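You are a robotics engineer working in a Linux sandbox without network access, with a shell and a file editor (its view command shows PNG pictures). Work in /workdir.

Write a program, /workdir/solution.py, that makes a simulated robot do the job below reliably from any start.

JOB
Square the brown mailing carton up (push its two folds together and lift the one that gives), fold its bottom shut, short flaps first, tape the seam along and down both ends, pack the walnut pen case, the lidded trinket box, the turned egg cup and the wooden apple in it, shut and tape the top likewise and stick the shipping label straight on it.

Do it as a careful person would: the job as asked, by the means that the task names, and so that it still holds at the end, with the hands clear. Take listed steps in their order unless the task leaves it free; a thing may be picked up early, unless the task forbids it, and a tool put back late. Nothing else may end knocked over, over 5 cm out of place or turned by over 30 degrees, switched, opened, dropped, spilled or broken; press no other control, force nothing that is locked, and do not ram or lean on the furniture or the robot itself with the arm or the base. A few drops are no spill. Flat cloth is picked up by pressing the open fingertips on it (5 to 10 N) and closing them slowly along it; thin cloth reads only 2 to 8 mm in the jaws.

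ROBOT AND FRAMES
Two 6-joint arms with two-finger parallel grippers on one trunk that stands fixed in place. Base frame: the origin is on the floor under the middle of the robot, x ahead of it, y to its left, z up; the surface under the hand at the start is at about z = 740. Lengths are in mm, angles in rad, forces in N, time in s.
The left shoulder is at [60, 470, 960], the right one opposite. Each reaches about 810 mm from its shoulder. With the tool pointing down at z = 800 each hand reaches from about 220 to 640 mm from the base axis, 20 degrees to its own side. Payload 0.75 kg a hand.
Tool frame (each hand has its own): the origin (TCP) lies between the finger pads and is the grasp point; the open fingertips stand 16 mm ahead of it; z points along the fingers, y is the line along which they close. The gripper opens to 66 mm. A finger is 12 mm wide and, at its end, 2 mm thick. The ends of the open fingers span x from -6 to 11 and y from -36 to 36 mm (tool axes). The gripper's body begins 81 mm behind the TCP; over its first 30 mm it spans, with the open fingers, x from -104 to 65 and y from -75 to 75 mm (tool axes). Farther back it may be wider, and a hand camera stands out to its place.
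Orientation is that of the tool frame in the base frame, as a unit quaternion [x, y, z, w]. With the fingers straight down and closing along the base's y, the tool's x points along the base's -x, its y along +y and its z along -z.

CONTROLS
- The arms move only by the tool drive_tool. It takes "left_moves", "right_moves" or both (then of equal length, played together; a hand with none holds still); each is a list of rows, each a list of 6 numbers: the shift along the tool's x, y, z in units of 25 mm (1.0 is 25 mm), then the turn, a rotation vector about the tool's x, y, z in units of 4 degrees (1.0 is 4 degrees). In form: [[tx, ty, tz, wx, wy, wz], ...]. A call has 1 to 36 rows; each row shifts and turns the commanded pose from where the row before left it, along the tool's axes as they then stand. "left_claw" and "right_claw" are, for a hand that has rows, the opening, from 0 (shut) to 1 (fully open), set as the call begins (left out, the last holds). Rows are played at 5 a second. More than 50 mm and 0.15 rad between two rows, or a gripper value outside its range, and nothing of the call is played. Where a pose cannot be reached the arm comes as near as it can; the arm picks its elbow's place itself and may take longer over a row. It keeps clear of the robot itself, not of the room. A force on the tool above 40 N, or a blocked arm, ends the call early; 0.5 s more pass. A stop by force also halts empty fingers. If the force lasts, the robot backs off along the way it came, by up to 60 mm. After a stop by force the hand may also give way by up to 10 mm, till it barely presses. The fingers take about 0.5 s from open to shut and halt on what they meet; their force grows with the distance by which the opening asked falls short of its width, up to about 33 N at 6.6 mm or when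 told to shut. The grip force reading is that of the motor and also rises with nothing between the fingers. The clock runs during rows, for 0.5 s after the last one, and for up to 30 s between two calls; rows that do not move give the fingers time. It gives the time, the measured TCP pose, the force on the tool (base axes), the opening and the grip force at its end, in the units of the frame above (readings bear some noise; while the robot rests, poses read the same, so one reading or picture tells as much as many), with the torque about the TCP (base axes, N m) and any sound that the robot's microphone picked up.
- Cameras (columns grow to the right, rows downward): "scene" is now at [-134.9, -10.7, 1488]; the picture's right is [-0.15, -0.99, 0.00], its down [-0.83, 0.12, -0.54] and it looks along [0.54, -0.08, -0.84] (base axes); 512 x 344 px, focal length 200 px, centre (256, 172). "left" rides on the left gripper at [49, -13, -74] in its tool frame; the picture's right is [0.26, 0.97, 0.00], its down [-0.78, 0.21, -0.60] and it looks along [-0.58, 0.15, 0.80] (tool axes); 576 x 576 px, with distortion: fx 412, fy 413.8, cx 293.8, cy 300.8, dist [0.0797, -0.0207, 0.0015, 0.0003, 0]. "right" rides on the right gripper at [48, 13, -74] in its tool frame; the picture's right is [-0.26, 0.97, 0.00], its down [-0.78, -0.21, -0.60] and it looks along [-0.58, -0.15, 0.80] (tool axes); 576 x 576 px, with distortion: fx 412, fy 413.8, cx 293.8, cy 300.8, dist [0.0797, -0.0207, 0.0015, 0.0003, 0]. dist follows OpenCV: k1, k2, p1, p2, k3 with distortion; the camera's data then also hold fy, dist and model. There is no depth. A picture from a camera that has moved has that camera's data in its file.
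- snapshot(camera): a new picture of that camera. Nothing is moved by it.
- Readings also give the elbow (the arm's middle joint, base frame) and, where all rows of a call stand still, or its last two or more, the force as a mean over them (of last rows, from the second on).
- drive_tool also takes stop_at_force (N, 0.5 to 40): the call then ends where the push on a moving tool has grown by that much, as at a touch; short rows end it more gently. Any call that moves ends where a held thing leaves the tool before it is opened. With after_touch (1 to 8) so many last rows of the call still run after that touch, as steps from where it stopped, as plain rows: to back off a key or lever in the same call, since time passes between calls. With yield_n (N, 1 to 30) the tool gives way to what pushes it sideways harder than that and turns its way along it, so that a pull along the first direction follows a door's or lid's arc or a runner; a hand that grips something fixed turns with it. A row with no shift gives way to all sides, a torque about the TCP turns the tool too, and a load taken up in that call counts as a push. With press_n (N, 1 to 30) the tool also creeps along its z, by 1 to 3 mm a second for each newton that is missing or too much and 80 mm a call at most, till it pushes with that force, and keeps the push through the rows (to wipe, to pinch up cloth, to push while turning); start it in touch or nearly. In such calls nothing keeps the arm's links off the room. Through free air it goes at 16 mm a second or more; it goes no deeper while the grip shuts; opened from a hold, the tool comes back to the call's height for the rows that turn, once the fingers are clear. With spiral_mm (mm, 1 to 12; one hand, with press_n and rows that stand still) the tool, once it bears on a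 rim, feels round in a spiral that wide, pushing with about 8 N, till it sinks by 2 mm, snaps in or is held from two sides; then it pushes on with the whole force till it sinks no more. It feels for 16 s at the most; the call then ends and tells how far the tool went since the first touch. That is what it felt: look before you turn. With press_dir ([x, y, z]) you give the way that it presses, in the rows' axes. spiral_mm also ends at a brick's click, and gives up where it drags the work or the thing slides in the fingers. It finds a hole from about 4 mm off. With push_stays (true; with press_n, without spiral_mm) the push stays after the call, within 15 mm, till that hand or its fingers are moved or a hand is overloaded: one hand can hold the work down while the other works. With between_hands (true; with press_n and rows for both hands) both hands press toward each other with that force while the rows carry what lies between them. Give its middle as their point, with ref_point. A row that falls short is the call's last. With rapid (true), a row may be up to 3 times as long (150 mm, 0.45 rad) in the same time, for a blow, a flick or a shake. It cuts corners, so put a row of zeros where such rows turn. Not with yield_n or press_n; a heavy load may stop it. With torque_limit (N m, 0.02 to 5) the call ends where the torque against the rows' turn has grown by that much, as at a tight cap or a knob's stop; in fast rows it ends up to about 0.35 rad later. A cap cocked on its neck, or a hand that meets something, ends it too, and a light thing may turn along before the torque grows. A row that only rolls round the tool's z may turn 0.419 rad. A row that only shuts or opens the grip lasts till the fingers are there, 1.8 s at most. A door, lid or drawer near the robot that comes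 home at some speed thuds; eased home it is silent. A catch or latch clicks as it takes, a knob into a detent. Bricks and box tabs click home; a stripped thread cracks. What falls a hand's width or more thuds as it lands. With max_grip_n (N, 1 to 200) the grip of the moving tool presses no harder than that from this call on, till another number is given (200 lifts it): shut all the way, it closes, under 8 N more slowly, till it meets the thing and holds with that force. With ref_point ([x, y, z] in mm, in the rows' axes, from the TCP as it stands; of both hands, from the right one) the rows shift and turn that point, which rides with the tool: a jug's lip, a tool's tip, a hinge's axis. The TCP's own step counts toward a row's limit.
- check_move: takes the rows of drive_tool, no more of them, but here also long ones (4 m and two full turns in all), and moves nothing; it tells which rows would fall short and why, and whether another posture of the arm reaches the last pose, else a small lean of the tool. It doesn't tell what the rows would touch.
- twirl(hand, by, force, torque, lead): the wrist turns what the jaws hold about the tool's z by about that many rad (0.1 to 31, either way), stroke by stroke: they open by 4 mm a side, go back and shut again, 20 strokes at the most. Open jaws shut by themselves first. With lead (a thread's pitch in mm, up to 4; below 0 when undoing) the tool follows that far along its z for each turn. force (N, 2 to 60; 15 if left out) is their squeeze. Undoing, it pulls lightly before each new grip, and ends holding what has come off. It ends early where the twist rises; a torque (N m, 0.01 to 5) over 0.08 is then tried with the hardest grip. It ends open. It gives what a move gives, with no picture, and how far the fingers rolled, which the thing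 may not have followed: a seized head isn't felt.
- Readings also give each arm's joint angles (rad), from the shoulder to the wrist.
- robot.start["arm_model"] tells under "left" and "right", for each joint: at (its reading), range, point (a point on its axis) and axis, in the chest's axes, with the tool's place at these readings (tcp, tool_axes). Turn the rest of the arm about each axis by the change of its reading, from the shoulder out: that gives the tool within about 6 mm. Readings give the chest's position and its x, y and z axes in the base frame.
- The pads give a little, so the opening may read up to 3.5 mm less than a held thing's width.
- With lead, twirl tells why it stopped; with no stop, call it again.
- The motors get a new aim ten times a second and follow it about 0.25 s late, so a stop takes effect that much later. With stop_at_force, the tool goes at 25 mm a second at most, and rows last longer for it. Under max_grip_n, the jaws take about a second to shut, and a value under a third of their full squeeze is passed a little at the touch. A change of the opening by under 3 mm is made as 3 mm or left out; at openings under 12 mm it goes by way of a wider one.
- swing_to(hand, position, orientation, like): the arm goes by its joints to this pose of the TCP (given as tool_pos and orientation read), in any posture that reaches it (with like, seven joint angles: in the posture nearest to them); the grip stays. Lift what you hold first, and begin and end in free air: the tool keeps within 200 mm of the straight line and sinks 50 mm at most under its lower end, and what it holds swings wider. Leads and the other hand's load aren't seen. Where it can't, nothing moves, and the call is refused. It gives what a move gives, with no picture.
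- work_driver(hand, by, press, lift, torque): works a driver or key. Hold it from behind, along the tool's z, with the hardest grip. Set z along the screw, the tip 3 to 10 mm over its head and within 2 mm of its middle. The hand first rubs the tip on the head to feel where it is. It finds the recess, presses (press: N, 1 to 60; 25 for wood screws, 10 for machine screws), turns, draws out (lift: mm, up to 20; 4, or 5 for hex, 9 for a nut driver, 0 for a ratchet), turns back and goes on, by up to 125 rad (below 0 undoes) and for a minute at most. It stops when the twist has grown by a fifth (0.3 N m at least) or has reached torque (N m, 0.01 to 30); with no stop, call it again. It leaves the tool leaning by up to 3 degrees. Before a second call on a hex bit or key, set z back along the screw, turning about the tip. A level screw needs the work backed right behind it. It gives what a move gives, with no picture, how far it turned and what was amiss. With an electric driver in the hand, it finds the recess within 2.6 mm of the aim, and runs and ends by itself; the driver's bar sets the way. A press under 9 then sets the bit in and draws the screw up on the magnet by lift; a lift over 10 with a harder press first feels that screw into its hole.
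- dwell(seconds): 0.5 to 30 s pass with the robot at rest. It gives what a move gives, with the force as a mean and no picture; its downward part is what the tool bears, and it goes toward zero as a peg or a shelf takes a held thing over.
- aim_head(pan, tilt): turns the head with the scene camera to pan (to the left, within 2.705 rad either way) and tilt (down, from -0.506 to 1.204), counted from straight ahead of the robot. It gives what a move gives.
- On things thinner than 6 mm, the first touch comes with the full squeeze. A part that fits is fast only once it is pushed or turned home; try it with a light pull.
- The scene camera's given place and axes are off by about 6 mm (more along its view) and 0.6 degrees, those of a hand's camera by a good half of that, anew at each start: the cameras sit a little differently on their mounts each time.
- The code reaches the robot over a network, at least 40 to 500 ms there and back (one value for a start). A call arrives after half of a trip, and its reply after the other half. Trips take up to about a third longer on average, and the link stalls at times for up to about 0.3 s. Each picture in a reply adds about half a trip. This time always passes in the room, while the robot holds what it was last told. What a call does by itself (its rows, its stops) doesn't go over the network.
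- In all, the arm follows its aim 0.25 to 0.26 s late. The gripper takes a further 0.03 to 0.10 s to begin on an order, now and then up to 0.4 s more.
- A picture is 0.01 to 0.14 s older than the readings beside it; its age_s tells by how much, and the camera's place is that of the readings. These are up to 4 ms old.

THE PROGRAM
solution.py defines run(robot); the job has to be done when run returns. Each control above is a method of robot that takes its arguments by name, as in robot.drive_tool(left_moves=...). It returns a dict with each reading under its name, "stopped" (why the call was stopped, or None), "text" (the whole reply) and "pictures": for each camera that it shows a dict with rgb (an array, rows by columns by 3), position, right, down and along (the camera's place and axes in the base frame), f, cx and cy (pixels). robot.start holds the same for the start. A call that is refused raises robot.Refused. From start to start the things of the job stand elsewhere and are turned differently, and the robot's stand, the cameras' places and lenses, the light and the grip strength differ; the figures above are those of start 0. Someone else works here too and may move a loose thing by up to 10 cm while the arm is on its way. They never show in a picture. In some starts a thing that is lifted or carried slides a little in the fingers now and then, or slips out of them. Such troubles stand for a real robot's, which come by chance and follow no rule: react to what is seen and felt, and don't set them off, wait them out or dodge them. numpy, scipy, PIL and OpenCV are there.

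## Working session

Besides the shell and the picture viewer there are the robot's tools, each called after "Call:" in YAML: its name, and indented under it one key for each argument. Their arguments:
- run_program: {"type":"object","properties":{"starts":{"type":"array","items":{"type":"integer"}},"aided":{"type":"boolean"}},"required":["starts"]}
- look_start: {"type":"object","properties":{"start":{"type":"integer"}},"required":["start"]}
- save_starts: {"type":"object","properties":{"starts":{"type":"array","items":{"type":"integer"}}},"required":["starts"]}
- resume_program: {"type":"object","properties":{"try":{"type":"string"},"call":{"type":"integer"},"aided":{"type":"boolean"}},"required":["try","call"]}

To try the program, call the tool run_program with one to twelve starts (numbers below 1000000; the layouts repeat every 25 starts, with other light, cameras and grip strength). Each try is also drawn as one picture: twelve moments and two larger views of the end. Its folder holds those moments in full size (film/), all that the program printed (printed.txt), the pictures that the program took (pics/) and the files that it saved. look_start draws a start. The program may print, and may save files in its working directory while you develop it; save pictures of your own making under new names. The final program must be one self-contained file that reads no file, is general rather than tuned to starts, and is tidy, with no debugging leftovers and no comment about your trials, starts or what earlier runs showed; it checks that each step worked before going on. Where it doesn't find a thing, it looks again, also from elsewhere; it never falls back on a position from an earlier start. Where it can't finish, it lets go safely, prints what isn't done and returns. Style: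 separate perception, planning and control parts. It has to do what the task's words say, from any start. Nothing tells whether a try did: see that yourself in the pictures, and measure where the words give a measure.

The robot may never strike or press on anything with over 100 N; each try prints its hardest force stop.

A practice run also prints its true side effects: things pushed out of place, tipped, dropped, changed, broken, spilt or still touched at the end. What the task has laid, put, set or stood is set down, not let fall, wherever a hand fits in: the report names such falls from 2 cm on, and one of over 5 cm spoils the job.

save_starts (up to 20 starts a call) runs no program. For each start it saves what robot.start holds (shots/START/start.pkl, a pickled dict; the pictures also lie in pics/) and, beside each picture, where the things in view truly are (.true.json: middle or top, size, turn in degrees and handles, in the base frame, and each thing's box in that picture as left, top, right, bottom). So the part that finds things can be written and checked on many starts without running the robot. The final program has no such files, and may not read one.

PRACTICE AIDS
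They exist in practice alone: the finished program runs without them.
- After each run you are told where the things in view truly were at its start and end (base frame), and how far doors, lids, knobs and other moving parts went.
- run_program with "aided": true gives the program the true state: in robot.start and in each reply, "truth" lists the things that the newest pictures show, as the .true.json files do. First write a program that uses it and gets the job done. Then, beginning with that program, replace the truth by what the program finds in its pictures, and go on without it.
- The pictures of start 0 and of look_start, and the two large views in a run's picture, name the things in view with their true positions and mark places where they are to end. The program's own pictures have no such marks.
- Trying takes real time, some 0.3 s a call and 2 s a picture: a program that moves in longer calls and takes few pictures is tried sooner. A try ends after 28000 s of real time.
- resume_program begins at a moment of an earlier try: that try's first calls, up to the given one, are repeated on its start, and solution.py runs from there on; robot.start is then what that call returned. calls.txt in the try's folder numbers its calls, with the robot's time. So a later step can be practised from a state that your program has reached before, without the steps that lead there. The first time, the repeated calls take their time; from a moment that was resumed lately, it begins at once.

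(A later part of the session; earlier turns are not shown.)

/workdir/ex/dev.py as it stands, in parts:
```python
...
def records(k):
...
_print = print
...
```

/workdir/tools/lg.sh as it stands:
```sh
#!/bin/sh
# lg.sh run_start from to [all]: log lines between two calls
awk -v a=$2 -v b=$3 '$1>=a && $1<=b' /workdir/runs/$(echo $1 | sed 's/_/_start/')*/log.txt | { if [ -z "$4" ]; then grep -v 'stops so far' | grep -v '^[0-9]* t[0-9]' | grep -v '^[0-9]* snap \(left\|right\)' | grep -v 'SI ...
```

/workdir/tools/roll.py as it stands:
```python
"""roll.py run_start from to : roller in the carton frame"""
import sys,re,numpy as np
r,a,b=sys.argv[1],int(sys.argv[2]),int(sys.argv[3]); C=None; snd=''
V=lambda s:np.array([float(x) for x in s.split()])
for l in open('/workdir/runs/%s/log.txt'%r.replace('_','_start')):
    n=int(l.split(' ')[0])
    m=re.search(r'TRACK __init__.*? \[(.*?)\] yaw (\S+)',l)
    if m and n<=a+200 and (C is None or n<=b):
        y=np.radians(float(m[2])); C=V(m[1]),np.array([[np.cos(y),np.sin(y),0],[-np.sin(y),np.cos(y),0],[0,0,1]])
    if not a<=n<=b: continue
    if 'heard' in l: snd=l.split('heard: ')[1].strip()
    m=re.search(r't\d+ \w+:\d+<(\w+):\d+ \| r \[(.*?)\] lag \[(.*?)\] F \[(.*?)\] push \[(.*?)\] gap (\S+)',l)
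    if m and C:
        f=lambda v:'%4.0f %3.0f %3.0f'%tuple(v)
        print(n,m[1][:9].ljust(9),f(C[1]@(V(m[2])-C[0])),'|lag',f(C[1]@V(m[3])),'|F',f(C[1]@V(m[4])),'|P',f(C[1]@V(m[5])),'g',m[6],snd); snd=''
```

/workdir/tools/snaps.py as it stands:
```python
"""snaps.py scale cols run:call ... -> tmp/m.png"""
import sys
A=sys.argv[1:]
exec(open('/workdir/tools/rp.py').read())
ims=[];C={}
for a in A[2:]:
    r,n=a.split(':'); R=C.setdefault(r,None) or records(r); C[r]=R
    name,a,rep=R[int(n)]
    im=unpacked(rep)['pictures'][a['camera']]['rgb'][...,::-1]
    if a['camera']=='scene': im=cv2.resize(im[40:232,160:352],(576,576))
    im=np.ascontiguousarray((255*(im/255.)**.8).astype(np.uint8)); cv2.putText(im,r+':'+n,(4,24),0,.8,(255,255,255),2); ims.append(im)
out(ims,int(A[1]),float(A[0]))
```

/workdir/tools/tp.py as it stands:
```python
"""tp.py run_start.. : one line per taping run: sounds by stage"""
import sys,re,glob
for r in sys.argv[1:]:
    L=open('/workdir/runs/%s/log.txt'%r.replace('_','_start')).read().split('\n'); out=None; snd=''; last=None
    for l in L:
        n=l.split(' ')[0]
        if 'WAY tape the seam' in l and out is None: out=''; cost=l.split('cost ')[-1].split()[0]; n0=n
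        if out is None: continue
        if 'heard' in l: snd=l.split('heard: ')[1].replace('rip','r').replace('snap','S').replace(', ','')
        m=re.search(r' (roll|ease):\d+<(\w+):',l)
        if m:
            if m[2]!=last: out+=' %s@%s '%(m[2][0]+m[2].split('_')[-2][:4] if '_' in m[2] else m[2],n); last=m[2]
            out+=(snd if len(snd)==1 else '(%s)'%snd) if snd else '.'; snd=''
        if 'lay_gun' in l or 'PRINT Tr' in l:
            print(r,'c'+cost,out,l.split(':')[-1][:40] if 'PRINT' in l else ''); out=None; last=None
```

Call:
run_program:
  starts: [28,32,35,37,39,40,41,43,44,47]
  aided: true

```text
start 28: the program ran to its end; ended at 2071 s after 1305 calls; force stops 0; side effects: none; picture: runs/077_start28/film.png
truly, at the start (base frame, mm): brown mailing carton middle [357.0, -112.0, 742.0], turned -61.0 degrees; walnut pen case middle [577.0, -130.0, 753.0], turned -55.0 degrees; brown mailing carton inside top [317.0, -133.0, 813.0], turned -61.0 degrees; lidded trinket box middle [305.0, 161.0, 761.0], turned 131.0 degrees; turned egg cup middle [545.0, -10.0, 761.0], turned -87.0 degrees; wooden apple middle [452.0, 149.0, 760.0], turned 133.0 degrees; shipping label middle [580.0, 135.0, 815.0], turned -84.0 degrees; brown mailing carton left bottom flap middle [267.0, -121.0, 748.0], turned to 0.0 degrees (shut 90.0, open 0.0); brown mailing carton left wall middle [340.0, -81.0, 748.0], turned to 2.0 degrees (shut 90.0, open 0.0); brown mailing carton front bottom flap middle [281.0, -153.0, 742.0], turned to 0.0 degrees (shut 90.0, open 0.0); brown mailing carton left top flap middle [412.0, -41.0, 748.0], turned to 0.0 degrees (shut 90.0, open 0.0); brown mailing carton back bottom flap middle [348.0,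 -276.0, 751.0], turned to 0.0 degrees (shut 90.0, open 0.0); brown mailing carton back wall middle [424.0, -235.0, 751.0], turned to 178.0 degrees (shut 90.0, open 0.0); brown mailing carton front top flap middle [432.0, -70.0, 742.0], turned to 0.0 degrees (shut 90.0, open 0.0); brown mailing carton back top flap middle [499.0, -193.0, 751.0], turned to 0.0 degrees (shut 90.0, open 0.0); red tape gun middle [465.0, -439.0, 769.0], turned 29.0 degrees
truly, at the end (base frame, mm): brown mailing carton middle [319.0, -129.0, 792.0], turned 131.0 degrees; shipping label middle [400.0, -58.0, 845.0], turned -139.0 degrees
truly, parts that move: brown mailing carton left bottom flap turns from 90 (shut) to 0 (open) degrees: 0 at the start, 0 to 93.7 on the way, 89.7 at the end; brown mailing carton left wall turns from 90 (shut) to 0 (open) degrees: 2 at the start, 2 to 135 on the way, 89.8 at the end; brown mailing carton front bottom flap turns from 90 (shut) to 0 (open) degrees: 0 at the start, -0.8 to 90.4 on the way, 90 at the end; brown mailing carton left top flap turns from 90 (shut) to 0 (open) degrees: 0 at the start, 0 to 103.9 on the way, 89.9 at the end; brown mailing carton back bottom flap turns from 90 (shut) to 0 (open) degrees: 0 at the start, 0 to 90.3 on the way, 90 at the end; brown mailing carton back wall turns from 90 (shut) to 0 (open) degrees: 178 at the start, 45 to 178 on the way, 90.2 at the end; brown mailing carton front top flap turns from 90 (shut) to 0 (open) degrees: 0 at the start, -119.9 to 90.3 on the way, 90.2 at the end; brown mailing carton back top flap turns from 90 (shut) to 0 (open) degrees: 0 at the start, -118.8 to 90.3 on the way, 90.2 at the end
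Trouble with the step 'tape the bottom': the tape isn't on all of the seam.
failed at call 539
ended at call 1305

start 32: the program ran to its end; ended at 2188 s after 1282 calls; force stops 0; side effects: none; picture: runs/077_start32/film.png
truly, at the start (base frame, mm): brown mailing carton middle [392.0, -262.0, 742.0], turned -94.0 degrees; walnut pen case middle [596.0, -255.0, 753.0], turned -87.0 degrees; brown mailing carton inside top [348.0, -258.0, 813.0], turned -94.0 degrees; lidded trinket box middle [382.0, 24.0, 761.0], turned 18.0 degrees; turned egg cup middle [281.0, -94.0, 761.0], turned 19.0 degrees; wooden apple middle [401.0, -84.0, 760.0], turned -66.0 degrees; shipping label middle [554.0, -49.0, 815.0], turned -83.0 degrees; brown mailing carton back wall middle [383.0, -401.0, 751.0], turned to 178.0 degrees (shut 90.0, open 0.0); brown mailing carton back bottom flap middle [297.0, -395.0, 751.0], turned to 0.0 degrees (shut 90.0, open 0.0); brown mailing carton back top flap middle [469.0, -407.0, 751.0], turned to 0.0 degrees (shut 90.0, open 0.0); brown mailing carton front bottom flap middle [306.0, -256.0, 742.0], turned to 0.0 degrees (shut 90.0, open 0.0); brown mailing carton left wall middle [395.0, -227.0, 748.0], turned to 2.0 degrees (shut 90.0, open 0.0); brown mailing carton left bottom flap middle [313.0, -221.0, 748.0], turned to 0.0 degrees (shut 90.0, open 0.0); brown mailing carton front top flap middle [479.0, -267.0, 742.0], turned to 0.0 degrees (shut 90.0, open 0.0); brown mailing carton left top flap middle [477.0, -232.0, 748.0], turned to 0.0 degrees (shut 90.0, open 0.0); label feeder middle [587.0, -45.0, 777.0], turned -83.0 degrees
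truly, at the end (base frame, mm): brown mailing carton middle [337.0, -131.0, 792.0], turned 135.0 degrees; shipping label middle [555.0, -49.0, 821.0], turned -83.0 degrees
truly, parts that move: brown mailing carton back wall turns from 90 (shut) to 0 (open) degrees: 178 at the start, 45 to 178 on the way, 89.9 at the end; brown mailing carton back bottom flap turns from 90 (shut) to 0 (open) degrees: 0 at the start, 0 to 90.3 on the way, 90 at the end; brown mailing carton back top flap turns from 90 (shut) to 0 (open) degrees: 0 at the start, -126.9 to 90.4 on the way, 90.3 at the end; brown mailing carton front bottom flap turns from 90 (shut) to 0 (open) degrees: 0 at the start, 0 to 90.3 on the way, 90 at the end; brown mailing carton left wall turns from 90 (shut) to 0 (open) degrees: 2 at the start, 2 to 135 on the way, 90.1 at the end; brown mailing carton left bottom flap turns from 90 (shut) to 0 (open) degrees: 0 at the start, -0.3 to 92.4 on the way, 89.7 at the end; brown mailing carton front top flap turns from 90 (shut) to 0 (open) degrees: 0 at the start, -103.5 to 90.3 on the way, 90.2 at the end; brown mailing carton left top flap turns from 90 (shut) to 0 (open) degrees: 0 at the start, 0 to 100.6 on the way, 89.9 at the end
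Trouble with the step 'make room': the egg cup has been moved.
failed at call 132
Trouble with the step 'tape the top': the tape isn't on all of the seam.
failed at call 946
Trouble with the step 'take the label': the label isn't where it seems to be.
failed at call 1187
Trouble with the step 'take the label': the label isn't where it seems to be.
failed at call 1218
Trouble with the step 'take the label': the label isn't where it seems to be.
failed at call 1249
Trouble with the step 'take the label': the label isn't where it seems to be.
failed at call 1282
ended at call 1282

start 35: the program ran to its end; ended at 1627 s after 934 calls; force stops 0; side effects: none; picture: runs/077_start35/film.png
truly, at the start (base frame, mm): brown mailing carton middle [373.0, -149.0, 742.0], turned -80.0 degrees; walnut pen case middle [657.0, -160.0, 753.0], turned -100.0 degrees; brown mailing carton inside top [329.0, -156.0, 813.0], turned -80.0 degrees; lidded trinket box middle [325.0, 135.0, 761.0], turned -115.0 degrees; turned egg cup middle [635.0, 125.0, 761.0], turned -127.0 degrees; wooden apple middle [493.0, 60.0, 760.0], turned 128.0 degrees; shipping label middle [589.0, 12.0, 815.0], turned -98.0 degrees; brown mailing carton left bottom flap middle [286.0, -128.0, 748.0], turned to 0.0 degrees (shut 90.0, open 0.0); brown mailing carton front bottom flap middle [288.0, -163.0, 742.0], turned to 0.0 degrees (shut 90.0, open 0.0); brown mailing carton left wall middle [368.0, -114.0, 748.0], turned to 2.0 degrees (shut 90.0, open 0.0); brown mailing carton back bottom flap middle [312.0, -301.0, 751.0], turned to 0.0 degrees (shut 90.0, open 0.0); brown mailing carton back wall middle [397.0, -287.0, 751.0], turned to 178.0 degrees (shut 90.0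, open 0.0); brown mailing carton left top flap middle [449.0, -100.0, 748.0], turned to 0.0 degrees (shut 90.0, open 0.0); brown mailing carton front top flap middle [459.0, -134.0, 742.0], turned to 0.0 degrees (shut 90.0, open 0.0); brown mailing carton back top flap middle [482.0, -272.0, 751.0], turned to 0.0 degrees (shut 90.0, open 0.0); vane hub middle [650.0, 565.0, 753.0], turned -90.0 degrees
truly, at the end (base frame, mm): brown mailing carton middle [438.0, -30.0, 792.0], turned -46.0 degrees; shipping label middle [412.0, -54.0, 845.0], turned -134.0 degrees; red tape gun middle [459.0, -486.0, 769.0], turned 19.0 degrees
truly, parts that move: brown mailing carton left bottom flap turns from 90 (shut) to 0 (open) degrees: 0 at the start, -0.5 to 93.5 on the way, 89.7 at the end; brown mailing carton front bottom flap turns from 90 (shut) to 0 (open) degrees: 0 at the start, -0.8 to 90.3 on the way, 90 at the end; brown mailing carton left wall turns from 90 (shut) to 0 (open) degrees: 2 at the start, 2 to 135 on the way, 90.4 at the end; brown mailing carton back bottom flap turns from 90 (shut) to 0 (open) degrees: 0 at the start, -0.1 to 90.3 on the way, 90.1 at the end; brown mailing carton back wall turns from 90 (shut) to 0 (open) degrees: 178 at the start, 45 to 178 on the way, 89.6 at the end; brown mailing carton left top flap turns from 90 (shut) to 0 (open) degrees: 0 at the start, 0 to 101.1 on the way, 89.9 at the end; brown mailing carton front top flap turns from 90 (shut) to 0 (open) degrees: 0 at the start, -117.1 to 90.3 on the way, 90.2 at the end; brown mailing carton back top flap turns from 90 (shut) to 0 (open) degrees: 0 at the start, -121.9 to 90.3 on the way, 90.2 at the end
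ended at call 934

start 37: the program ran to its end; ended at 1679 s after 1076 calls; force stops 0; side effects: none; picture: runs/077_start37/film.png
truly, at the start (base frame, mm): brown mailing carton middle [403.0, -99.0, 742.0], turned -71.0 degrees; walnut pen case middle [649.0, -178.0, 753.0], turned -72.0 degrees; brown mailing carton inside top [361.0, -113.0, 813.0], turned -71.0 degrees; lidded trinket box middle [563.0, 93.0, 761.0], turned -29.0 degrees; turned egg cup middle [373.0, 65.0, 761.0], turned -84.0 degrees; wooden apple middle [326.0, 157.0, 760.0], turned 24.0 degrees; shipping label middle [669.0, 131.0, 815.0], turned -74.0 degrees; brown mailing carton left bottom flap middle [314.0, -92.0, 748.0], turned to 0.0 degrees (shut 90.0, open 0.0); brown mailing carton front bottom flap middle [321.0, -126.0, 742.0], turned to 0.0 degrees (shut 90.0, open 0.0); brown mailing carton left wall middle [392.0, -66.0, 748.0], turned to 2.0 degrees (shut 90.0, open 0.0); brown mailing carton back bottom flap middle [366.0, -259.0, 751.0], turned to 0.0 degrees (shut 90.0, open 0.0); brown mailing carton back wall middle [448.0, -232.0, 751.0], turned to 178.0 degrees (shut 90.0, open 0.0); brown mailing carton left top flap middle [470.0, -39.0, 748.0], turned to 0.0 degrees (shut 90.0, open 0.0); brown mailing carton front top flap middle [485.0, -71.0, 742.0], turned to 0.0 degrees (shut 90.0, open 0.0); brown mailing carton back top flap middle [530.0, -204.0, 751.0], turned to 0.0 degrees (shut 90.0, open 0.0)
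truly, at the end (base frame, mm): brown mailing carton middle [433.0, -29.0, 792.0], turned -46.0 degrees; shipping label middle [408.0, -57.0, 845.0], turned -136.0 degrees
truly, parts that move: brown mailing carton left bottom flap turns from 90 (shut) to 0 (open) degrees: 0 at the start, -0.3 to 92.2 on the way, 89.7 at the end; brown mailing carton front bottom flap turns from 90 (shut) to 0 (open) degrees: 0 at the start, -1.9 to 90.3 on the way, 90 at the end; brown mailing carton left wall turns from 90 (shut) to 0 (open) degrees: 2 at the start, 2 to 135 on the way, 89.7 at the end; brown mailing carton back bottom flap turns from 90 (shut) to 0 (open) degrees: 0 at the start, -1.5 to 90.3 on the way, 90 at the end; brown mailing carton back wall turns from 90 (shut) to 0 (open) degrees: 178 at the start, 45 to 178 on the way, 90.3 at the end; brown mailing carton left top flap turns from 90 (shut) to 0 (open) degrees: 0 at the start, 0 to 100.6 on the way, 89.9 at the end; brown mailing carton front top flap turns from 90 (shut) to 0 (open) degrees: 0 at the start, -115.8 to 90.3 on the way, 90.2 at the end; brown mailing carton back top flap turns from 90 (shut) to 0 (open) degrees: 0 at the start, -122.9 to 90.3 on the way, 90.2 at the end
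Trouble with the step 'square the carton up': neither fold gives.
failed at call 248
ended at call 1076

start 39: the program ran to its end; ended at 1804 s after 1160 calls; force stops 0; side effects: none; picture: runs/077_start39/film.png
truly, at the start (base frame, mm): brown mailing carton middle [407.0, -147.0, 742.0], turned -93.0 degrees; walnut pen case middle [646.0, -175.0, 753.0], turned -80.0 degrees; brown mailing carton inside top [362.0, -144.0, 813.0], turned -93.0 degrees; lidded trinket box middle [582.0, -11.0, 761.0], turned -37.0 degrees; turned egg cup middle [354.0, 24.0, 761.0], turned -161.0 degrees; wooden apple middle [545.0, 83.0, 760.0], turned -143.0 degrees; shipping label middle [666.0, 105.0, 815.0], turned -94.0 degrees; brown mailing carton back bottom flap middle [312.0, -281.0, 751.0], turned to 0.0 degrees (shut 90.0, open 0.0); brown mailing carton back wall middle [398.0, -287.0, 751.0], turned to 178.0 degrees (shut 90.0, open 0.0); brown mailing carton front bottom flap middle [321.0, -142.0, 742.0], turned to 0.0 degrees (shut 90.0, open 0.0); brown mailing carton left bottom flap middle [327.0, -107.0, 748.0], turned to 0.0 degrees (shut 90.0, open 0.0); brown mailing carton left wall middle [409.0, -112.0, 748.0], turned to 2.0 degrees (shut 90.0, open 0.0); brown mailing carton back top flap middle [485.0, -292.0, 751.0], turned to 0.0 degrees (shut 90.0, open 0.0); brown mailing carton front top flap middle [493.0, -152.0, 742.0], turned to 0.0 degrees (shut 90.0, open 0.0); brown mailing carton left top flap middle [491.0, -117.0, 748.0], turned to 0.0 degrees (shut 90.0, open 0.0); vane hub middle [700.0, 565.0, 753.0], turned -90.0 degrees
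truly, at the end (base frame, mm): brown mailing carton middle [435.0, -32.0, 792.0], turned -47.0 degrees; shipping label middle [406.0, -61.0, 845.0], turned -137.0 degrees
truly, parts that move: brown mailing carton back bottom flap turns from 90 (shut) to 0 (open) degrees: 0 at the start, -0.3 to 90.3 on the way, 90.2 at the end; brown mailing carton back wall turns from 90 (shut) to 0 (open) degrees: 178 at the start, 45 to 178 on the way, 90.2 at the end; brown mailing carton front bottom flap turns from 90 (shut) to 0 (open) degrees: 0 at the start, -0.4 to 90.3 on the way, 90 at the end; brown mailing carton left bottom flap turns from 90 (shut) to 0 (open) degrees: 0 at the start, 0 to 93.2 on the way, 89.7 at the end; brown mailing carton left wall turns from 90 (shut) to 0 (open) degrees: 2 at the start, 2 to 135 on the way, 89.8 at the end; brown mailing carton back top flap turns from 90 (shut) to 0 (open) degrees: 0 at the start, -123.1 to 90.4 on the way, 90.2 at the end; brown mailing carton front top flap turns from 90 (shut) to 0 (open) degrees: 0 at the start, -116.8 to 90.3 on the way, 90.2 at the end; brown mailing carton left top flap turns from 90 (shut) to 0 (open) degrees: 0 at the start, 0 to 95.9 on the way, 89.9 at the end
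Trouble with the step 'tape the top': the blade doesn't cut the tape.
failed at call 929
ended at call 1160

start 40: the program ran to its end; ended at 1931 s after 1163 calls; force stops 0; side effects: order carton back top is still touched; order carton front top is still touched; picture: runs/077_start40/film.png
truly, at the start (base frame, mm): brown mailing carton middle [389.0, -119.0, 742.0], turned -100.0 degrees; walnut pen case middle [632.0, -67.0, 753.0], turned 45.0 degrees; brown mailing carton inside top [345.0, -112.0, 813.0], turned -100.0 degrees; lidded trinket box middle [305.0, 83.0, 761.0], turned -91.0 degrees; turned egg cup middle [392.0, 207.0, 761.0], turned 84.0 degrees; wooden apple middle [407.0, 108.0, 760.0], turned -54.0 degrees; shipping label middle [584.0, 159.0, 815.0], turned -98.0 degrees; brown mailing carton back wall middle [365.0, -257.0, 751.0], turned to 178.0 degrees (shut 90.0, open 0.0); brown mailing carton back bottom flap middle [280.0, -242.0, 751.0], turned to 0.0 degrees (shut 90.0, open 0.0); brown mailing carton back top flap middle [451.0, -272.0, 751.0], turned to 0.0 degrees (shut 90.0, open 0.0); brown mailing carton left wall middle [395.0, -84.0, 748.0], turned to 2.0 degrees (shut 90.0, open 0.0); brown mailing carton front bottom flap middle [304.0, -105.0, 742.0], turned to 0.0 degrees (shut 90.0, open 0.0); brown mailing carton left bottom flap middle [314.0, -71.0, 748.0], turned to 0.0 degrees (shut 90.0, open 0.0); brown mailing carton front top flap middle [474.0, -134.0, 742.0], turned to 0.0 degrees (shut 90.0, open 0.0); brown mailing carton left top flap middle [476.0, -98.0, 748.0], turned to 0.0 degrees (shut 90.0, open 0.0); red tape gun middle [489.0, -452.0, 769.0], turned 10.0 degrees
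truly, at the end (base frame, mm): brown mailing carton middle [433.0, -28.0, 792.0], turned -48.0 degrees; shipping label middle [584.0, 159.0, 815.0], turned -98.0 degrees; brown mailing carton left top flap middle [332.0, -22.0, 839.0], turned to 90.0 degrees (shut 90.0, open 0.0); brown mailing carton left wall middle [308.0, 5.0, 792.0], turned to 90.1 degrees (shut 90.0, open 0.0); brown mailing carton back top flap middle [352.0, -99.0, 843.0], turned to 90.3 degrees (shut 90.0, open 0.0); brown mailing carton front top flap middle [406.0, -51.0, 843.0], turned to 90.3 degrees (shut 90.0, open 0.0); brown mailing carton back wall middle [325.0, -123.0, 792.0], turned to 89.9 degrees (shut 90.0, open 0.0); brown mailing carton right top flap middle [426.0, -128.0, 839.0], turned to 90.0 degrees (shut 90.0, open 0.0); brown mailing carton right wall middle [450.0, -155.0, 792.0], turned to 90.1 degrees (shut 90.0, open 0.0); label feeder middle [616.0, 154.0, 777.0], turned -98.0 degrees
truly, parts that move: brown mailing carton back wall turns from 90 (shut) to 0 (open) degrees: 178 at the start, 45 to 178 on the way, 89.9 at the end; brown mailing carton back bottom flap turns from 90 (shut) to 0 (open) degrees: 0 at the start, -10.3 to 90.3 on the way, 90 at the end; brown mailing carton back top flap turns from 90 (shut) to 0 (open) degrees: 0 at the start, -123.8 to 90.3 on the way, 90.3 at the end; brown mailing carton left wall turns from 90 (shut) to 0 (open) degrees: 2 at the start, 2 to 135 on the way, 90.1 at the end; brown mailing carton front bottom flap turns from 90 (shut) to 0 (open) degrees: 0 at the start, -9.7 to 90.3 on the way, 90 at the end; brown mailing carton left bottom flap turns from 90 (shut) to 0 (open) degrees: 0 at the start, 0 to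 91.9 on the way, 89.7 at the end; brown mailing carton front top flap turns from 90 (shut) to 0 (open) degrees: 0 at the start, -116.6 to 90.3 on the way, 90.3 at the end; brown mailing carton left top flap turns from 90 (shut) to 0 (open) degrees: 0 at the start, 0 to 94.8 on the way, 90 at the end
Trouble with the step 'tape the top': the roller doesn't get over the edge.
failed at call 830
Trouble with the step 'tape the top': a move was stopped (out of reach).
failed at call 905
Trouble with the step 'let go': a move was stopped (out of reach).
Trouble with the step 'tape the top': a move was stopped (out of reach).
failed at call 971
Trouble with the step 'let go': a move was stopped (out of reach).
Trouble with the step 'tape the top': a move was stopped (out of reach).
failed at call 1036
Trouble with the step 'let go': a move was stopped (out of reach).
Trouble with the step 'tape the top': a move was stopped (out of reach).
failed at call 1101
Trouble with the step 'tape the top': a move was stopped (out of reach).
failed at call 1163
ended at call 1163

start 41: the program ran to its end; ended at 1647 s after 980 calls; force stops 0; side effects: none; picture: runs/077_start41/film.png
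truly, at the start (base frame, mm): brown mailing carton middle [405.0, -250.0, 742.0], turned -90.0 degrees; walnut pen case middle [620.0, -185.0, 753.0], turned 36.0 degrees; brown mailing carton inside top [360.0, -250.0, 813.0], turned -90.0 degrees; lidded trinket box middle [301.0, -90.0, 761.0], turned 109.0 degrees; turned egg cup middle [335.0, 2.0, 761.0], turned -83.0 degrees; wooden apple middle [488.0, -67.0, 760.0], turned -130.0 degrees; shipping label middle [598.0, -20.0, 815.0], turned -90.0 degrees; brown mailing carton back bottom flap middle [319.0, -390.0, 751.0], turned to 0.0 degrees (shut 90.0, open 0.0); brown mailing carton back wall middle [405.0, -390.0, 751.0], turned to 178.0 degrees (shut 90.0, open 0.0); brown mailing carton back top flap middle [491.0, -390.0, 751.0], turned to 0.0 degrees (shut 90.0, open 0.0); brown mailing carton front bottom flap middle [319.0, -250.0, 742.0], turned to 0.0 degrees (shut 90.0, open 0.0); brown mailing carton left bottom flap middle [323.0, -215.0, 748.0], turned to 0.0 degrees (shut 90.0, open 0.0); brown mailing carton left wall middle [405.0, -215.0, 748.0], turned to 2.0 degrees (shut 90.0, open 0.0); brown mailing carton front top flap middle [491.0, -250.0, 742.0], turned to 0.0 degrees (shut 90.0, open 0.0); red tape gun middle [434.0, -626.0, 769.0], turned 10.0 degrees; brown mailing carton left top flap middle [487.0, -215.0, 748.0], turned to 0.0 degrees (shut 90.0, open 0.0)
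truly, at the end (base frame, mm): brown mailing carton middle [430.0, -33.0, 792.0], turned -46.0 degrees; shipping label middle [407.0, -58.0, 845.0], turned -135.0 degrees
truly, parts that move: brown mailing carton back bottom flap turns from 90 (shut) to 0 (open) degrees: 0 at the start, -1.8 to 90.3 on the way, 90 at the end; brown mailing carton back wall turns from 90 (shut) to 0 (open) degrees: 178 at the start, 45 to 178 on the way, 89.7 at the end; brown mailing carton back top flap turns from 90 (shut) to 0 (open) degrees: 0 at the start, -121.3 to 90.4 on the way, 90.2 at the end; brown mailing carton front bottom flap turns from 90 (shut) to 0 (open) degrees: 0 at the start, -2.3 to 90.3 on the way, 90 at the end; brown mailing carton left bottom flap turns from 90 (shut) to 0 (open) degrees: 0 at the start, 0 to 93 on the way, 89.7 at the end; brown mailing carton left wall turns from 90 (shut) to 0 (open) degrees: 2 at the start, 2 to 135 on the way, 90.3 at the end; brown mailing carton front top flap turns from 90 (shut) to 0 (open) degrees: 0 at the start, -116.5 to 90.3 on the way, 90.2 at the end; brown mailing carton left top flap turns from 90 (shut) to 0 (open) degrees: 0 at the start, 0 to 105.9 on the way, 89.9 at the end
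ended at call 980

start 43: the program ran to its end; ended at 1557 s after 963 calls; force stops 0; side effects: none; picture: runs/077_start43/film.png
truly, at the start (base frame, mm): brown mailing carton middle [371.0, -154.0, 742.0], turned -108.0 degrees; walnut pen case middle [578.0, 9.0, 753.0], turned 63.0 degrees; brown mailing carton inside top [329.0, -140.0, 813.0], turned -108.0 degrees; lidded trinket box middle [295.0, 116.0, 761.0], turned 170.0 degrees; turned egg cup middle [403.0, 114.0, 761.0], turned 11.0 degrees; wooden apple middle [284.0, 212.0, 760.0], turned -164.0 degrees; shipping label middle [487.0, 170.0, 815.0], turned -96.0 degrees; brown mailing carton left bottom flap middle [304.0, -95.0, 748.0], turned to 0.0 degrees (shut 90.0, open 0.0); brown mailing carton left wall middle [383.0, -121.0, 748.0], turned to 2.0 degrees (shut 90.0, open 0.0); brown mailing carton front bottom flap middle [290.0, -127.0, 742.0], turned to 0.0 degrees (shut 90.0, open 0.0); brown mailing carton left top flap middle [461.0, -147.0, 748.0], turned to 0.0 degrees (shut 90.0, open 0.0); brown mailing carton back bottom flap middle [245.0, -259.0, 751.0], turned to 0.0 degrees (shut 90.0, open 0.0); brown mailing carton back wall middle [327.0, -287.0, 751.0], turned to 178.0 degrees (shut 90.0, open 0.0); brown mailing carton front top flap middle [453.0, -181.0, 742.0], turned to 0.0 degrees (shut 90.0, open 0.0); label feeder middle [520.0, 167.0, 777.0], turned -96.0 degrees; brown mailing carton back top flap middle [409.0, -314.0, 751.0], turned to 0.0 degrees (shut 90.0, open 0.0)
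truly, at the end (base frame, mm): brown mailing carton middle [434.0, -27.0, 792.0], turned -49.0 degrees; shipping label middle [404.0, -50.0, 845.0], turned -139.0 degrees; red tape gun middle [411.0, -478.0, 769.0], turned 9.0 degrees
truly, parts that move: brown mailing carton left bottom flap turns from 90 (shut) to 0 (open) degrees: 0 at the start, 0 to 94.4 on the way, 89.7 at the end; brown mailing carton left wall turns from 90 (shut) to 0 (open) degrees: 2 at the start, 2 to 135 on the way, 90.2 at the end; brown mailing carton front bottom flap turns from 90 (shut) to 0 (open) degrees: 0 at the start, -0.4 to 90.3 on the way, 90 at the end; brown mailing carton left top flap turns from 90 (shut) to 0 (open) degrees: 0 at the start, 0 to 94 on the way, 89.9 at the end; brown mailing carton back bottom flap turns from 90 (shut) to 0 (open) degrees: 0 at the start, 0 to 90.3 on the way, 90.1 at the end; brown mailing carton back wall turns from 90 (shut) to 0 (open) degrees: 178 at the start, 45 to 178 on the way, 89.8 at the end; brown mailing carton front top flap turns from 90 (shut) to 0 (open) degrees: 0 at the start, -114.4 to 90.3 on the way, 90.3 at the end; brown mailing carton back top flap turns from 90 (shut) to 0 (open) degrees: 0 at the start, -123.4 to 90.3 on the way, 90.2 at the end
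ended at call 963

start 44: the program ran to its end; ended at 1890 s after 1132 calls; force stops 0; side effects: none; picture: runs/077_start44/film.png
truly, at the start (base frame, mm): brown mailing carton middle [468.0, -26.0, 742.0], turned -82.0 degrees; walnut pen case middle [675.0, -151.0, 753.0], turned -90.0 degrees; brown mailing carton inside top [424.0, -32.0, 813.0], turned -82.0 degrees; lidded trinket box middle [318.0, 168.0, 761.0], turned 63.0 degrees; turned egg cup middle [423.0, 127.0, 761.0], turned -4.0 degrees; wooden apple middle [432.0, 204.0, 760.0], turned -64.0 degrees; shipping label middle [649.0, 173.0, 815.0], turned -88.0 degrees; brown mailing carton back bottom flap middle [401.0, -177.0, 751.0], turned to 0.0 degrees (shut 90.0, open 0.0); brown mailing carton back wall middle [487.0, -165.0, 751.0], turned to 178.0 degrees (shut 90.0, open 0.0); brown mailing carton front bottom flap middle [383.0, -38.0, 742.0], turned to 0.0 degrees (shut 90.0, open 0.0); brown mailing carton left bottom flap middle [382.0, -3.0, 748.0], turned to 0.0 degrees (shut 90.0, open 0.0); brown mailing carton back top flap middle [573.0, -154.0, 751.0], turned to 0.0 degrees (shut 90.0, open 0.0); brown mailing carton left wall middle [464.0, 8.0, 748.0], turned to 2.0 degrees (shut 90.0, open 0.0); red tape gun middle [474.0, -378.0, 769.0], turned 14.0 degrees; brown mailing carton left top flap middle [545.0, 19.0, 748.0], turned to 0.0 degrees (shut 90.0, open 0.0); label feeder middle [682.0, 174.0, 777.0], turned -88.0 degrees
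truly, at the end (base frame, mm): brown mailing carton middle [438.0, -37.0, 792.0], turned -48.0 degrees; shipping label middle [411.0, -64.0, 845.0], turned -139.0 degrees
truly, parts that move: brown mailing carton back bottom flap turns from 90 (shut) to 0 (open) degrees: 0 at the start, 0 to 90.3 on the way, 90.1 at the end; brown mailing carton back wall turns from 90 (shut) to 0 (open) degrees: 178 at the start, 45 to 178 on the way, 89.6 at the end; brown mailing carton front bottom flap turns from 90 (shut) to 0 (open) degrees: 0 at the start, 0 to 90.3 on the way, 90 at the end; brown mailing carton left bottom flap turns from 90 (shut) to 0 (open) degrees: 0 at the start, 0 to 92.2 on the way, 89.7 at the end; brown mailing carton back top flap turns from 90 (shut) to 0 (open) degrees: 0 at the start, -122.6 to 90.4 on the way, 90.2 at the end; brown mailing carton left wall turns from 90 (shut) to 0 (open) degrees: 2 at the start, 2 to 135 on the way, 90.4 at the end; brown mailing carton left top flap turns from 90 (shut) to 0 (open) degrees: 0 at the start, 0 to 95.7 on the way, 89.9 at the end; brown mailing carton front top flap turns from 90 (shut) to 0 (open) degrees: 0 at the start, -115.5 to 90.3 on the way, 90.3 at the end
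ended at call 1132

start 47: the program ran to its end; ended at 1901 s after 1033 calls; force stops 0; side effects: order carton left top is still touched; order carton right top is still touched; picture: runs/077_start47/film.png
truly, at the start (base frame, mm): brown mailing carton middle [319.0, -112.0, 742.0], turned -89.0 degrees; walnut pen case middle [560.0, -150.0, 753.0], turned -64.0 degrees; brown mailing carton inside top [274.0, -113.0, 813.0], turned -89.0 degrees; lidded trinket box middle [290.0, 137.0, 761.0], turned -1.0 degrees; turned egg cup middle [313.0, 62.0, 761.0], turned 44.0 degrees; wooden apple middle [529.0, -15.0, 760.0], turned 80.0 degrees; shipping label middle [458.0, 116.0, 815.0], turned -59.0 degrees; label feeder middle [486.0, 133.0, 777.0], turned -59.0 degrees; brown mailing carton back wall middle [322.0, -252.0, 751.0], turned to 178.0 degrees (shut 90.0, open 0.0); brown mailing carton back bottom flap middle [235.0, -254.0, 751.0], turned to 0.0 degrees (shut 90.0, open 0.0); brown mailing carton left wall middle [318.0, -77.0, 748.0], turned to 2.0 degrees (shut 90.0, open 0.0); brown mailing carton back top flap middle [408.0, -250.0, 751.0], turned to 0.0 degrees (shut 90.0, open 0.0); brown mailing carton left bottom flap middle [236.0, -79.0, 748.0], turned to 0.0 degrees (shut 90.0, open 0.0); brown mailing carton front top flap middle [405.0, -110.0, 742.0], turned to 0.0 degrees (shut 90.0, open 0.0); brown mailing carton left top flap middle [400.0, -75.0, 748.0], turned to 0.0 degrees (shut 90.0, open 0.0); red tape gun middle [411.0, -436.0, 769.0], turned 21.0 degrees
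truly, at the end (base frame, mm): brown mailing carton middle [446.0, -41.0, 792.0], turned -51.0 degrees; walnut pen case middle [383.0, -94.0, 760.0], turned 129.0 degrees; brown mailing carton inside top [390.0, -86.0, 748.0], turned -51.0 degrees; lidded trinket box middle [420.0, -59.0, 765.0], turned 88.0 degrees; turned egg cup middle [405.0, -119.0, 794.0], turned -142.0 degrees; wooden apple middle [361.0, -63.0, 794.0], turned 26.0 degrees; shipping label middle [458.0, 116.0, 815.0], turned -59.0 degrees; brown mailing carton back wall middle [333.0, -131.0, 792.0], turned to 89.7 degrees (shut 90.0, open 0.0); brown mailing carton left top flap middle [344.0, -30.0, 831.0], turned to 103.1 degrees (shut 90.0, open 0.0); brown mailing carton right top flap middle [435.0, -142.0, 835.0], turned to 96.9 degrees (shut 90.0, open 0.0); brown mailing carton back top flap middle [326.0, -137.0, 877.0], turned to -15.4 degrees (shut 90.0, open 0.0); brown mailing carton back bottom flap middle [361.0, -108.0, 742.0], turned to 90.0 degrees (shut 90.0, open 0.0); brown mailing carton front top flap middle [455.0, -34.0, 877.0], turned to -19.2 degrees (shut 90.0, open 0.0); brown mailing carton front bottom flap middle [418.0, -64.0, 742.0], turned to 90.0 degrees (shut 90.0, open 0.0); brown mailing carton left wall middle [322.0, -3.0, 792.0], turned to 90.3 degrees (shut 90.0, open 0.0); brown mailing carton left bottom flap middle [345.0, -31.0, 745.0], turned to 89.7 degrees (shut 90.0, open 0.0)
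truly, parts that move: brown mailing carton back wall turns from 90 (shut) to 0 (open) degrees: 178 at the start, 45 to 178 on the way, 89.7 at the end; brown mailing carton back bottom flap turns from 90 (shut) to 0 (open) degrees: 0 at the start, -10.9 to 90.3 on the way, 90 at the end; brown mailing carton left wall turns from 90 (shut) to 0 (open) degrees: 2 at the start, 2 to 135 on the way, 90.3 at the end; brown mailing carton back top flap turns from 90 (shut) to 0 (open) degrees: 0 at the start, -134.4 to 9.7 on the way, -15.4 at the end; brown mailing carton left bottom flap turns from 90 (shut) to 0 (open) degrees: 0 at the start, -1 to 100.8 on the way, 89.7 at the end; brown mailing carton front top flap turns from 90 (shut) to 0 (open) degrees: 0 at the start, -107.5 to 9.1 on the way, -19.2 at the end; brown mailing carton left top flap turns from 90 (shut) to 0 (open) degrees: 0 at the start, 0 to 103.1 on the way, 103.1 at the end; brown mailing carton front bottom flap turns from 90 (shut) to 0 (open) degrees: 0 at the start, -9.2 to 90.3 on the way, 90 at the end
Trouble with the step 'make room': there is no way to put the pen case aside.
failed at call 214
Trouble with the step 'make room': a move was stopped (stopped in row 3 (right hand): the held thing left the tool; the commanded pose is now the measured one).
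failed at call 238
Trouble with the step 'make room': there is no way to put the pen case aside.
failed at call 272
Trouble with the step 'fold the bottom shut': the fingers missed the long flap.
failed at call 473
Trouble with the step 'pack the pen case': a move was stopped (stopped in row 3 (right hand): the held thing left the tool; the commanded pose is now the measured one).
failed at call 827
Trouble with the step 'fold the top shut': the fingers missed the long flap.
failed at call 1033
ended at call 1033
```

```bash
cd /workdir
python3 tools/tp.py 077_28 077_32 077_35 077_37 077_39 077_40 077_41 077_43 077_44 077_47 | cut -c1-250; W=170 tools/lg.sh 077_32 1150 1190 'SIGHT\|TRACK\|STEP\|PRINT\|WAY'
```

```text
077_28 c0  ufar@462 ...r..r. ofar@470 r......r. aalon@484 r.r.rrrr onear@492 ..... dnear@497 r..... cut@503 .S 
077_28 c0  ufar@685 ...r..r. ofar@693 r.......r aalon@706 r..rrrrr onear@714 ....r dnear@719 .r..r. cut@725 .S 
077_28 c36  ufar@1172 ....r..r ofar@1180 r......r. aalon@1194 r.r.rrrr onear@1202 ..... dnear@1207 rr..r. cut@1213 (Sr)S 
077_32 c0  ufar@423 ...r...r ofar@431 r.......r aalon@444 ..rrrrrr onear@452 ....r dnear@457 r..r.. cut@463 ..S 
077_32 c36  ufar@869 ...r...r ofar@877 r.......r aalon@891 .r.rrrrr onear@899 ..... dnear@904 ..... cut@909 ....S 
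077_32 c36  ufar@1075 ...r...r ofar@1083 .(rr)......r aalon@1096 .r.rrrrr onear@1104 ..... dnear@1109 .... cut@1113 .........S 
077_35 c0  ufar@336 ...r..r. ofar@344 r......r. aalon@357 r.rrrrrr onear@365 ....r dnear@370 .r..r. cut@376 .S 
077_35 c36  ufar@797 ...r...r ofar@805 r......r. aalon@818 r.rrrrrr onear@826 ..... dnear@831 r..r.(Sr) cut@837 .S 
077_37 c0  ufar@477 ......rr ofar@485 .......r. aalon@498 r.rrrrrr onear@506 ....r dnear@511 r..r.. cut@517 .S 
077_37 c36  ufar@938 ...r..r. ofar@946 r.......r aalon@959 r.rrrrrr onear@967 ....r dnear@972 r...r(Sr) cut@978 .S 
077_39 c0  ufar@410 ......rr ofar@418 .......r. aalon@431 ..rrrrrr onear@439 ....r dnear@444 r..r. cut@449 ..S 
077_39 c36  ufar@876 ...r...r ofar@884 rr....... aalon@897 r.rrrrrr onear@905 ..... dnear@910 .... cut@914 ...............  the blade doesn't cut the tape.
077_39 c36  ufar@1014 S..r...r ofar@1022 .......r. aalon@1035 r.r.rrrr onear@1043 r..... dnear@1049 r... cut@1053 ....S 
077_40 c0  ufar@369 ...r..r. ofar@377 r......r. aalon@390 r.rrrrrr onear@398 ....r dnear@403 .r.r.. cut@409 .S 
077_40 c36  ufar@808 rr..r.r. ofar@816 r............(Sr)(Sr)  the roller doesn't get over the edge.
077_41 c0  ufar@364 ...r...r ofar@372 r......r. aalon@385 r.rrrrrr onear@393 ....r dnear@398 .r.r.. cut@404 .S 
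077_41 c36  ufar@842 ...r...r ofar@850 r......r. aalon@864 r.rr.rrr onear@872 ....r dnear@877 r..r.. cut@883 .S 
077_43 c0  ufar@388 ...r..r. ofar@396 r......r. aalon@410 r.rrrrrr onear@418 ..... dnear@423 rr..r. cut@429 .S 
077_43 c36  ufar@826 ...r..r. ofar@834 r......r. aalon@847 r.r.rrrr onear@855 ..... dnear@860 rr.r.. cut@866 .S 
077_44 c0  ufar@471 ...r..r. ofar@479 r......r. aalon@492 r..rrrrr onear@500 ....r dnear@505 .r.r.. cut@511 .S 
077_44 c36  ufar@990 ...r..r. ofar@998 r......r. aalon@1011 r.rrrrrr onear@1019 ..... dnear@1024 rr.r.. cut@1030 .S 
077_47 c0  ufar@652 ...r..r. ofar@660 r.......r aalon@675 r.rrrrrr onear@683 ..... dnear@688 r..r.. cut@694 .S 
1154 STEP 16 take the label t1907
1157 TRACK take_label:2917<attempt:3079 [385.7 -84.6 792.2] yaw -45.9 lean 90.0 [90. 90. 90. 90.] err [ 1. -2.8 0.2] spread 0.0 yaw -0.3 0.2s
1158 SIGHT label None True [547.7 -51.7] 6 err [-4.4 0.1] -0.5 age 0 0.0s
1162 SIGHT label left False [547.7 -51.7] 6 0.2s
1165 SIGHT label None True [547.7 -51.7] 6 err [-4.3 0. ] -0.2 age 0 0.0s
1167 SIGHT label left False [547.7 -51.7] 6 0.2s
1170 SIGHT label None True [547.6 -51.8] 6 err [-4.4 -0. ] -0.2 age 0 0.0s
1172 SIGHT label left False [547.6 -51.8] 6 0.2s
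1175 SIGHT label None True [547.2 -51.8] 6 err [-4.8 -0.1] 0.0 age 0 0.0s
1178 SIGHT label left False [547.2 -51.8] 6 0.2s
1181 SIGHT label None True [547.3 -51.7] 6 err [-4.7 0. ] -0.1 age 0 0.0s
1184 SIGHT label left False [547.3 -51.7] 6 0.2s
1187 SIGHT label None True [547.6 -51.7] 6 err [-4.4 0. ] -0.3 age 0 0.0s
1187 PRINT Trouble with the step 'take the label': the label isn't where it seems to be.
1187 PRINT failed at call 1187
```

```bash
cd /workdir && python3 - <<'EOF'
exec(open('/workdir/tools/rp.py').read())
R=records('77_32'); last=None
for k in sorted(R):
    if isinstance(R[k][2],str): continue
    for t in R[k][2].get('truth') or []:
        if t['name']=='shipping label':
            c=(tuple(t['centre']),t['yaw'],t.get('tilt'))
            if c!=last: _print(k,c); last=c
EOF
python3 tools/snaps.py 0.75 3 77_32:1162 77_32:1172 77_32:1158; grep -n 'STEP' runs/077_start32/log.txt | cut -d: -f2 | tr '\n' ';' | cut -c1-900
```

```text
0 ((554.0, -49.0, 815.0), -83.0, 0)
249 ((558.0, -48.0, 827.0), -83.0, 0)
264 ((558.0, -48.0, 828.0), -83.0, 0)
267 ((558.0, -48.0, 827.0), -83.0, 0)
569 ((554.0, -49.0, 815.0), -83.0, 0)
960 ((555.0, -48.0, 820.0), -83.0, 17)
961 ((557.0, -46.0, 826.0), -83.0, 34)
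962 ((556.0, -48.0, 827.0), -83.0, 16)
963 ((555.0, -49.0, 821.0), -83.0, 6)
0 STEP 0 look round t0;42 STEP 1 make room t84;201 STEP 2 square the carton up t348;255 STEP 3 stand it bottom up t442;281 STEP 4 fold the bottom shut t478;371 STEP 5 tape the bottom t600;496 STEP 6 tip the carton over t829;520 STEP 7 stand it upright t878;542 STEP 8 spread the flaps t911;579 STEP 9 pack the pen case t970;609 STEP 10 pack the trinket box t1021;634 STEP 11 pack the egg cup t1064;657 STEP 12 pack the apple t1108;679 STEP 13 raise the flaps t1147;723 STEP 14 fold the top shut t1216;820 STEP 15 tape the top t1345;1154 STEP 16 take the label t1907;
```

View /workdir/tmp/m.png

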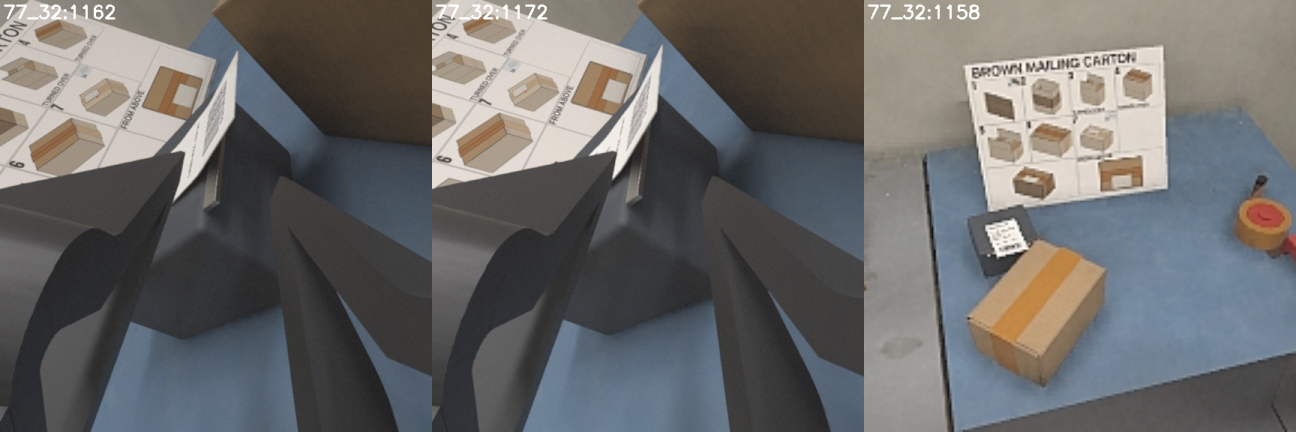

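```bash
cd /workdir && W=190 tools/lg.sh 077_40 770 910 'TRACK\|HELD\|PRINT\|WAY tape\|  at\|TEXT' | head -40; python3 tools/roll.py 077_40 806 831 | cut -c1-190
```

```text
788 TRACK hold_shut:2736<tape:3057 [382.5 -74.4 792.2] yaw -49.0 lean 90.0 [90. 90. 90. 90.] err [ 2.2 -0.5 0.2] spread 0.9 yaw 0.1 0.2s
800 WAY tape the seam room 17 cost 36 right
804 TRACK __init__:2752<tape:3060 [382.6 -73.9 792.2] yaw -49.3 lean 90.0 [90. 90. 90. 90.] err [2.8 0.4 0.2] spread 1.2 yaw -0.3 0.1s
806 HELD (([ 0.7, 0. , -2.4]), ([-0. , -2.4, 0. ])) 0.8s
806 WAY tape the seam room 19 cost 36 right
808 TEXT heard: rip
809 TEXT heard: rip
812 TEXT heard: rip
814 TEXT heard: rip
816 TEXT heard: rip
829 TEXT heard: snap, rip
830 TEXT heard: snap, rip
830 PRINT Trouble with the step 'tape the top': the roller doesn't get over the edge.
830 at attempt:3079 > <lambda>:3008 > tape:3060 > lay:2882 > over_far_edge:2829
830 PRINT failed at call 830
832 TEXT heard: snap
840 HELD None 0.7s
857 TRACK pin_flap:2682<hold_shut:2716 [379.3 -74.9 792.2] yaw -49.4 lean 90.0 [40. 88. 40. 88.] err [ 0.7 -2.8 0.2] spread 0.0 yaw -1.3 0.2s
871 TRACK hold_shut:2718<tape:3057 [378.7 -74.2 792.2] yaw -48.6 lean 90.0 [90. 88. 42. 88.] err [-1.6 -1.7 0.2] spread 1.3 yaw -0.6 1.0s
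891 TRACK hold_shut:2736<tape:3057 [382.6 -72.8 792.2] yaw -48.3 lean 90.0 [90. 90. 90. 90.] err [ 2.4 -0.4 0.2] spread 0.8 yaw -0.2 0.2s
905 TEXT right hand out of reach, approached as far as the arm can: row 21 (row 21: the arm would meet the other arm; short by 29.0 mm and 0.07 rad)
905 PRINT Trouble with the step 'tape the top': a move was stopped (out of reach).
905 at attempt:3079 > <lambda>:3008 > tape:3058 > seek:2179 > look_at:2164 > alone:2090 > begin:2083 > go:2078 > travel:1926 > follow:1911
905 PRINT failed at call 905
908 TEXT right hand out of reach, approached as far as the arm can: row 1 (row 1: the arm would meet the other arm; short by 12.0 mm and 0.0 rad)
908 PRINT Trouble with the step 'let go': a move was stopped (out of reach).
908 at attempt:3079 > <lambda>:3071 > release:2355 > move:1947 > follow:1911
909 TEXT the left wrist leant on something, up to 5 N
808 up_far_wa  146   3   8 |lag  -16  -3   0 |F    1  -3  -1 |P    0   0   0 g 22.1 rip
809 up_far_wa  155  12  30 |lag  -31 -12 -20 |F    9   1  13 |P   -3  -1  -0 g 22.4 rip
810 up_far_wa  152   8  25 |lag  -32  -8 -12 |F   16   5   9 |P   -9  -5  -5 g 22.3 
811 up_far_wa  155   9  20 |lag  -34  -9  -8 |F   11   2  22 |P   -4  -9  -7 g 22.0 
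812 up_far_wa  160   6  17 |lag  -24  -6 -16 |F    8   1  22 |P   -6 -12  -9 g 21.7 rip
813 up_far_wa  161   4  15 |lag  -24  -4  -7 |F   10   1  14 |P   -6 -12 -12 g 21.7 
814 up_far_wa  160  -1  14 |lag  -23   1   5 |F   11   6  10 |P   -6 -12 -12 g 21.7 rip
815 up_far_wa  158  -6  14 |lag  -22   6  16 |F   10   3   4 |P   -6 -12 -11 g 21.7 
816 over_far_  149 -10  10 |lag  -12   9  28 |F    9   3  -4 |P   -5 -10  -7 g 22.1 rip
817 over_far_  138  -7  22 |lag   -2   7  18 |F    6   3  -8 |P   -6  -7  -0 g 23.1 
818 over_far_  131   0  69 |lag    6  -0  -4 |F    3   3  -6 |P   -1  -5   4 g 23.2 
819 over_far_  143  -3  72 |lag   -3   3   6 |F    3   3  -7 |P   -0  -5   0 g 22.4 
820 over_far_  123  -1  82 |lag   -4   1   3 |F    2   5  -6 |P   -0  -4   2 g 22.0 
821 over_far_  114  -1  77 |lag  -11   1   2 |F    3   4  -7 |P   -1  -3   3 g 21.9 
822 over_far_  111  -1  73 |lag   -6   1   1 |F    4   5  -6 |P   -2  -3   3 g 21.9 
823 over_far_  109  -5  57 |lag   -4   5   7 |F    3   1  -2 |P   -3  -3  -4 g 21.9 
824 over_far_  108  -6  54 |lag   -7   6  10 |F    3   0  -3 |P   -3   0  -8 g 21.9 
825 over_far_  143  -1  76 |lag   -3   1   2 |F   -2  -4  -3 |P   -0   0   0 g 21.9 
826 over_far_  126   0  79 |lag    0  -0   1 |F    3   4  -6 |P   -0   0   1 g 21.9 
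827 over_far_  115  -1  76 |lag  -20   1   2 |F    5   5  -5 |P   -0   0   1 g 21.8 
828 over_far_  107  -0  72 |lag  -11   0   1 |F    4   5  -6 |P   -3   1   1 g 22.1 
829 over_far_   99  -3  60 |lag   -7   3   4 |F    4  -1  -1 |P   -4   1  -4 g 22.4 snap, rip
830 over_far_   89  -5  56 |lag   -6   5   9 |F    6   2  -4 |P   -5   3  -8 g 23.0 snap, rip
831 attempt    119   3 245 |lag   -3   1   6 |F    2   2  -5 |P    0   0   0 g 23.0 
```

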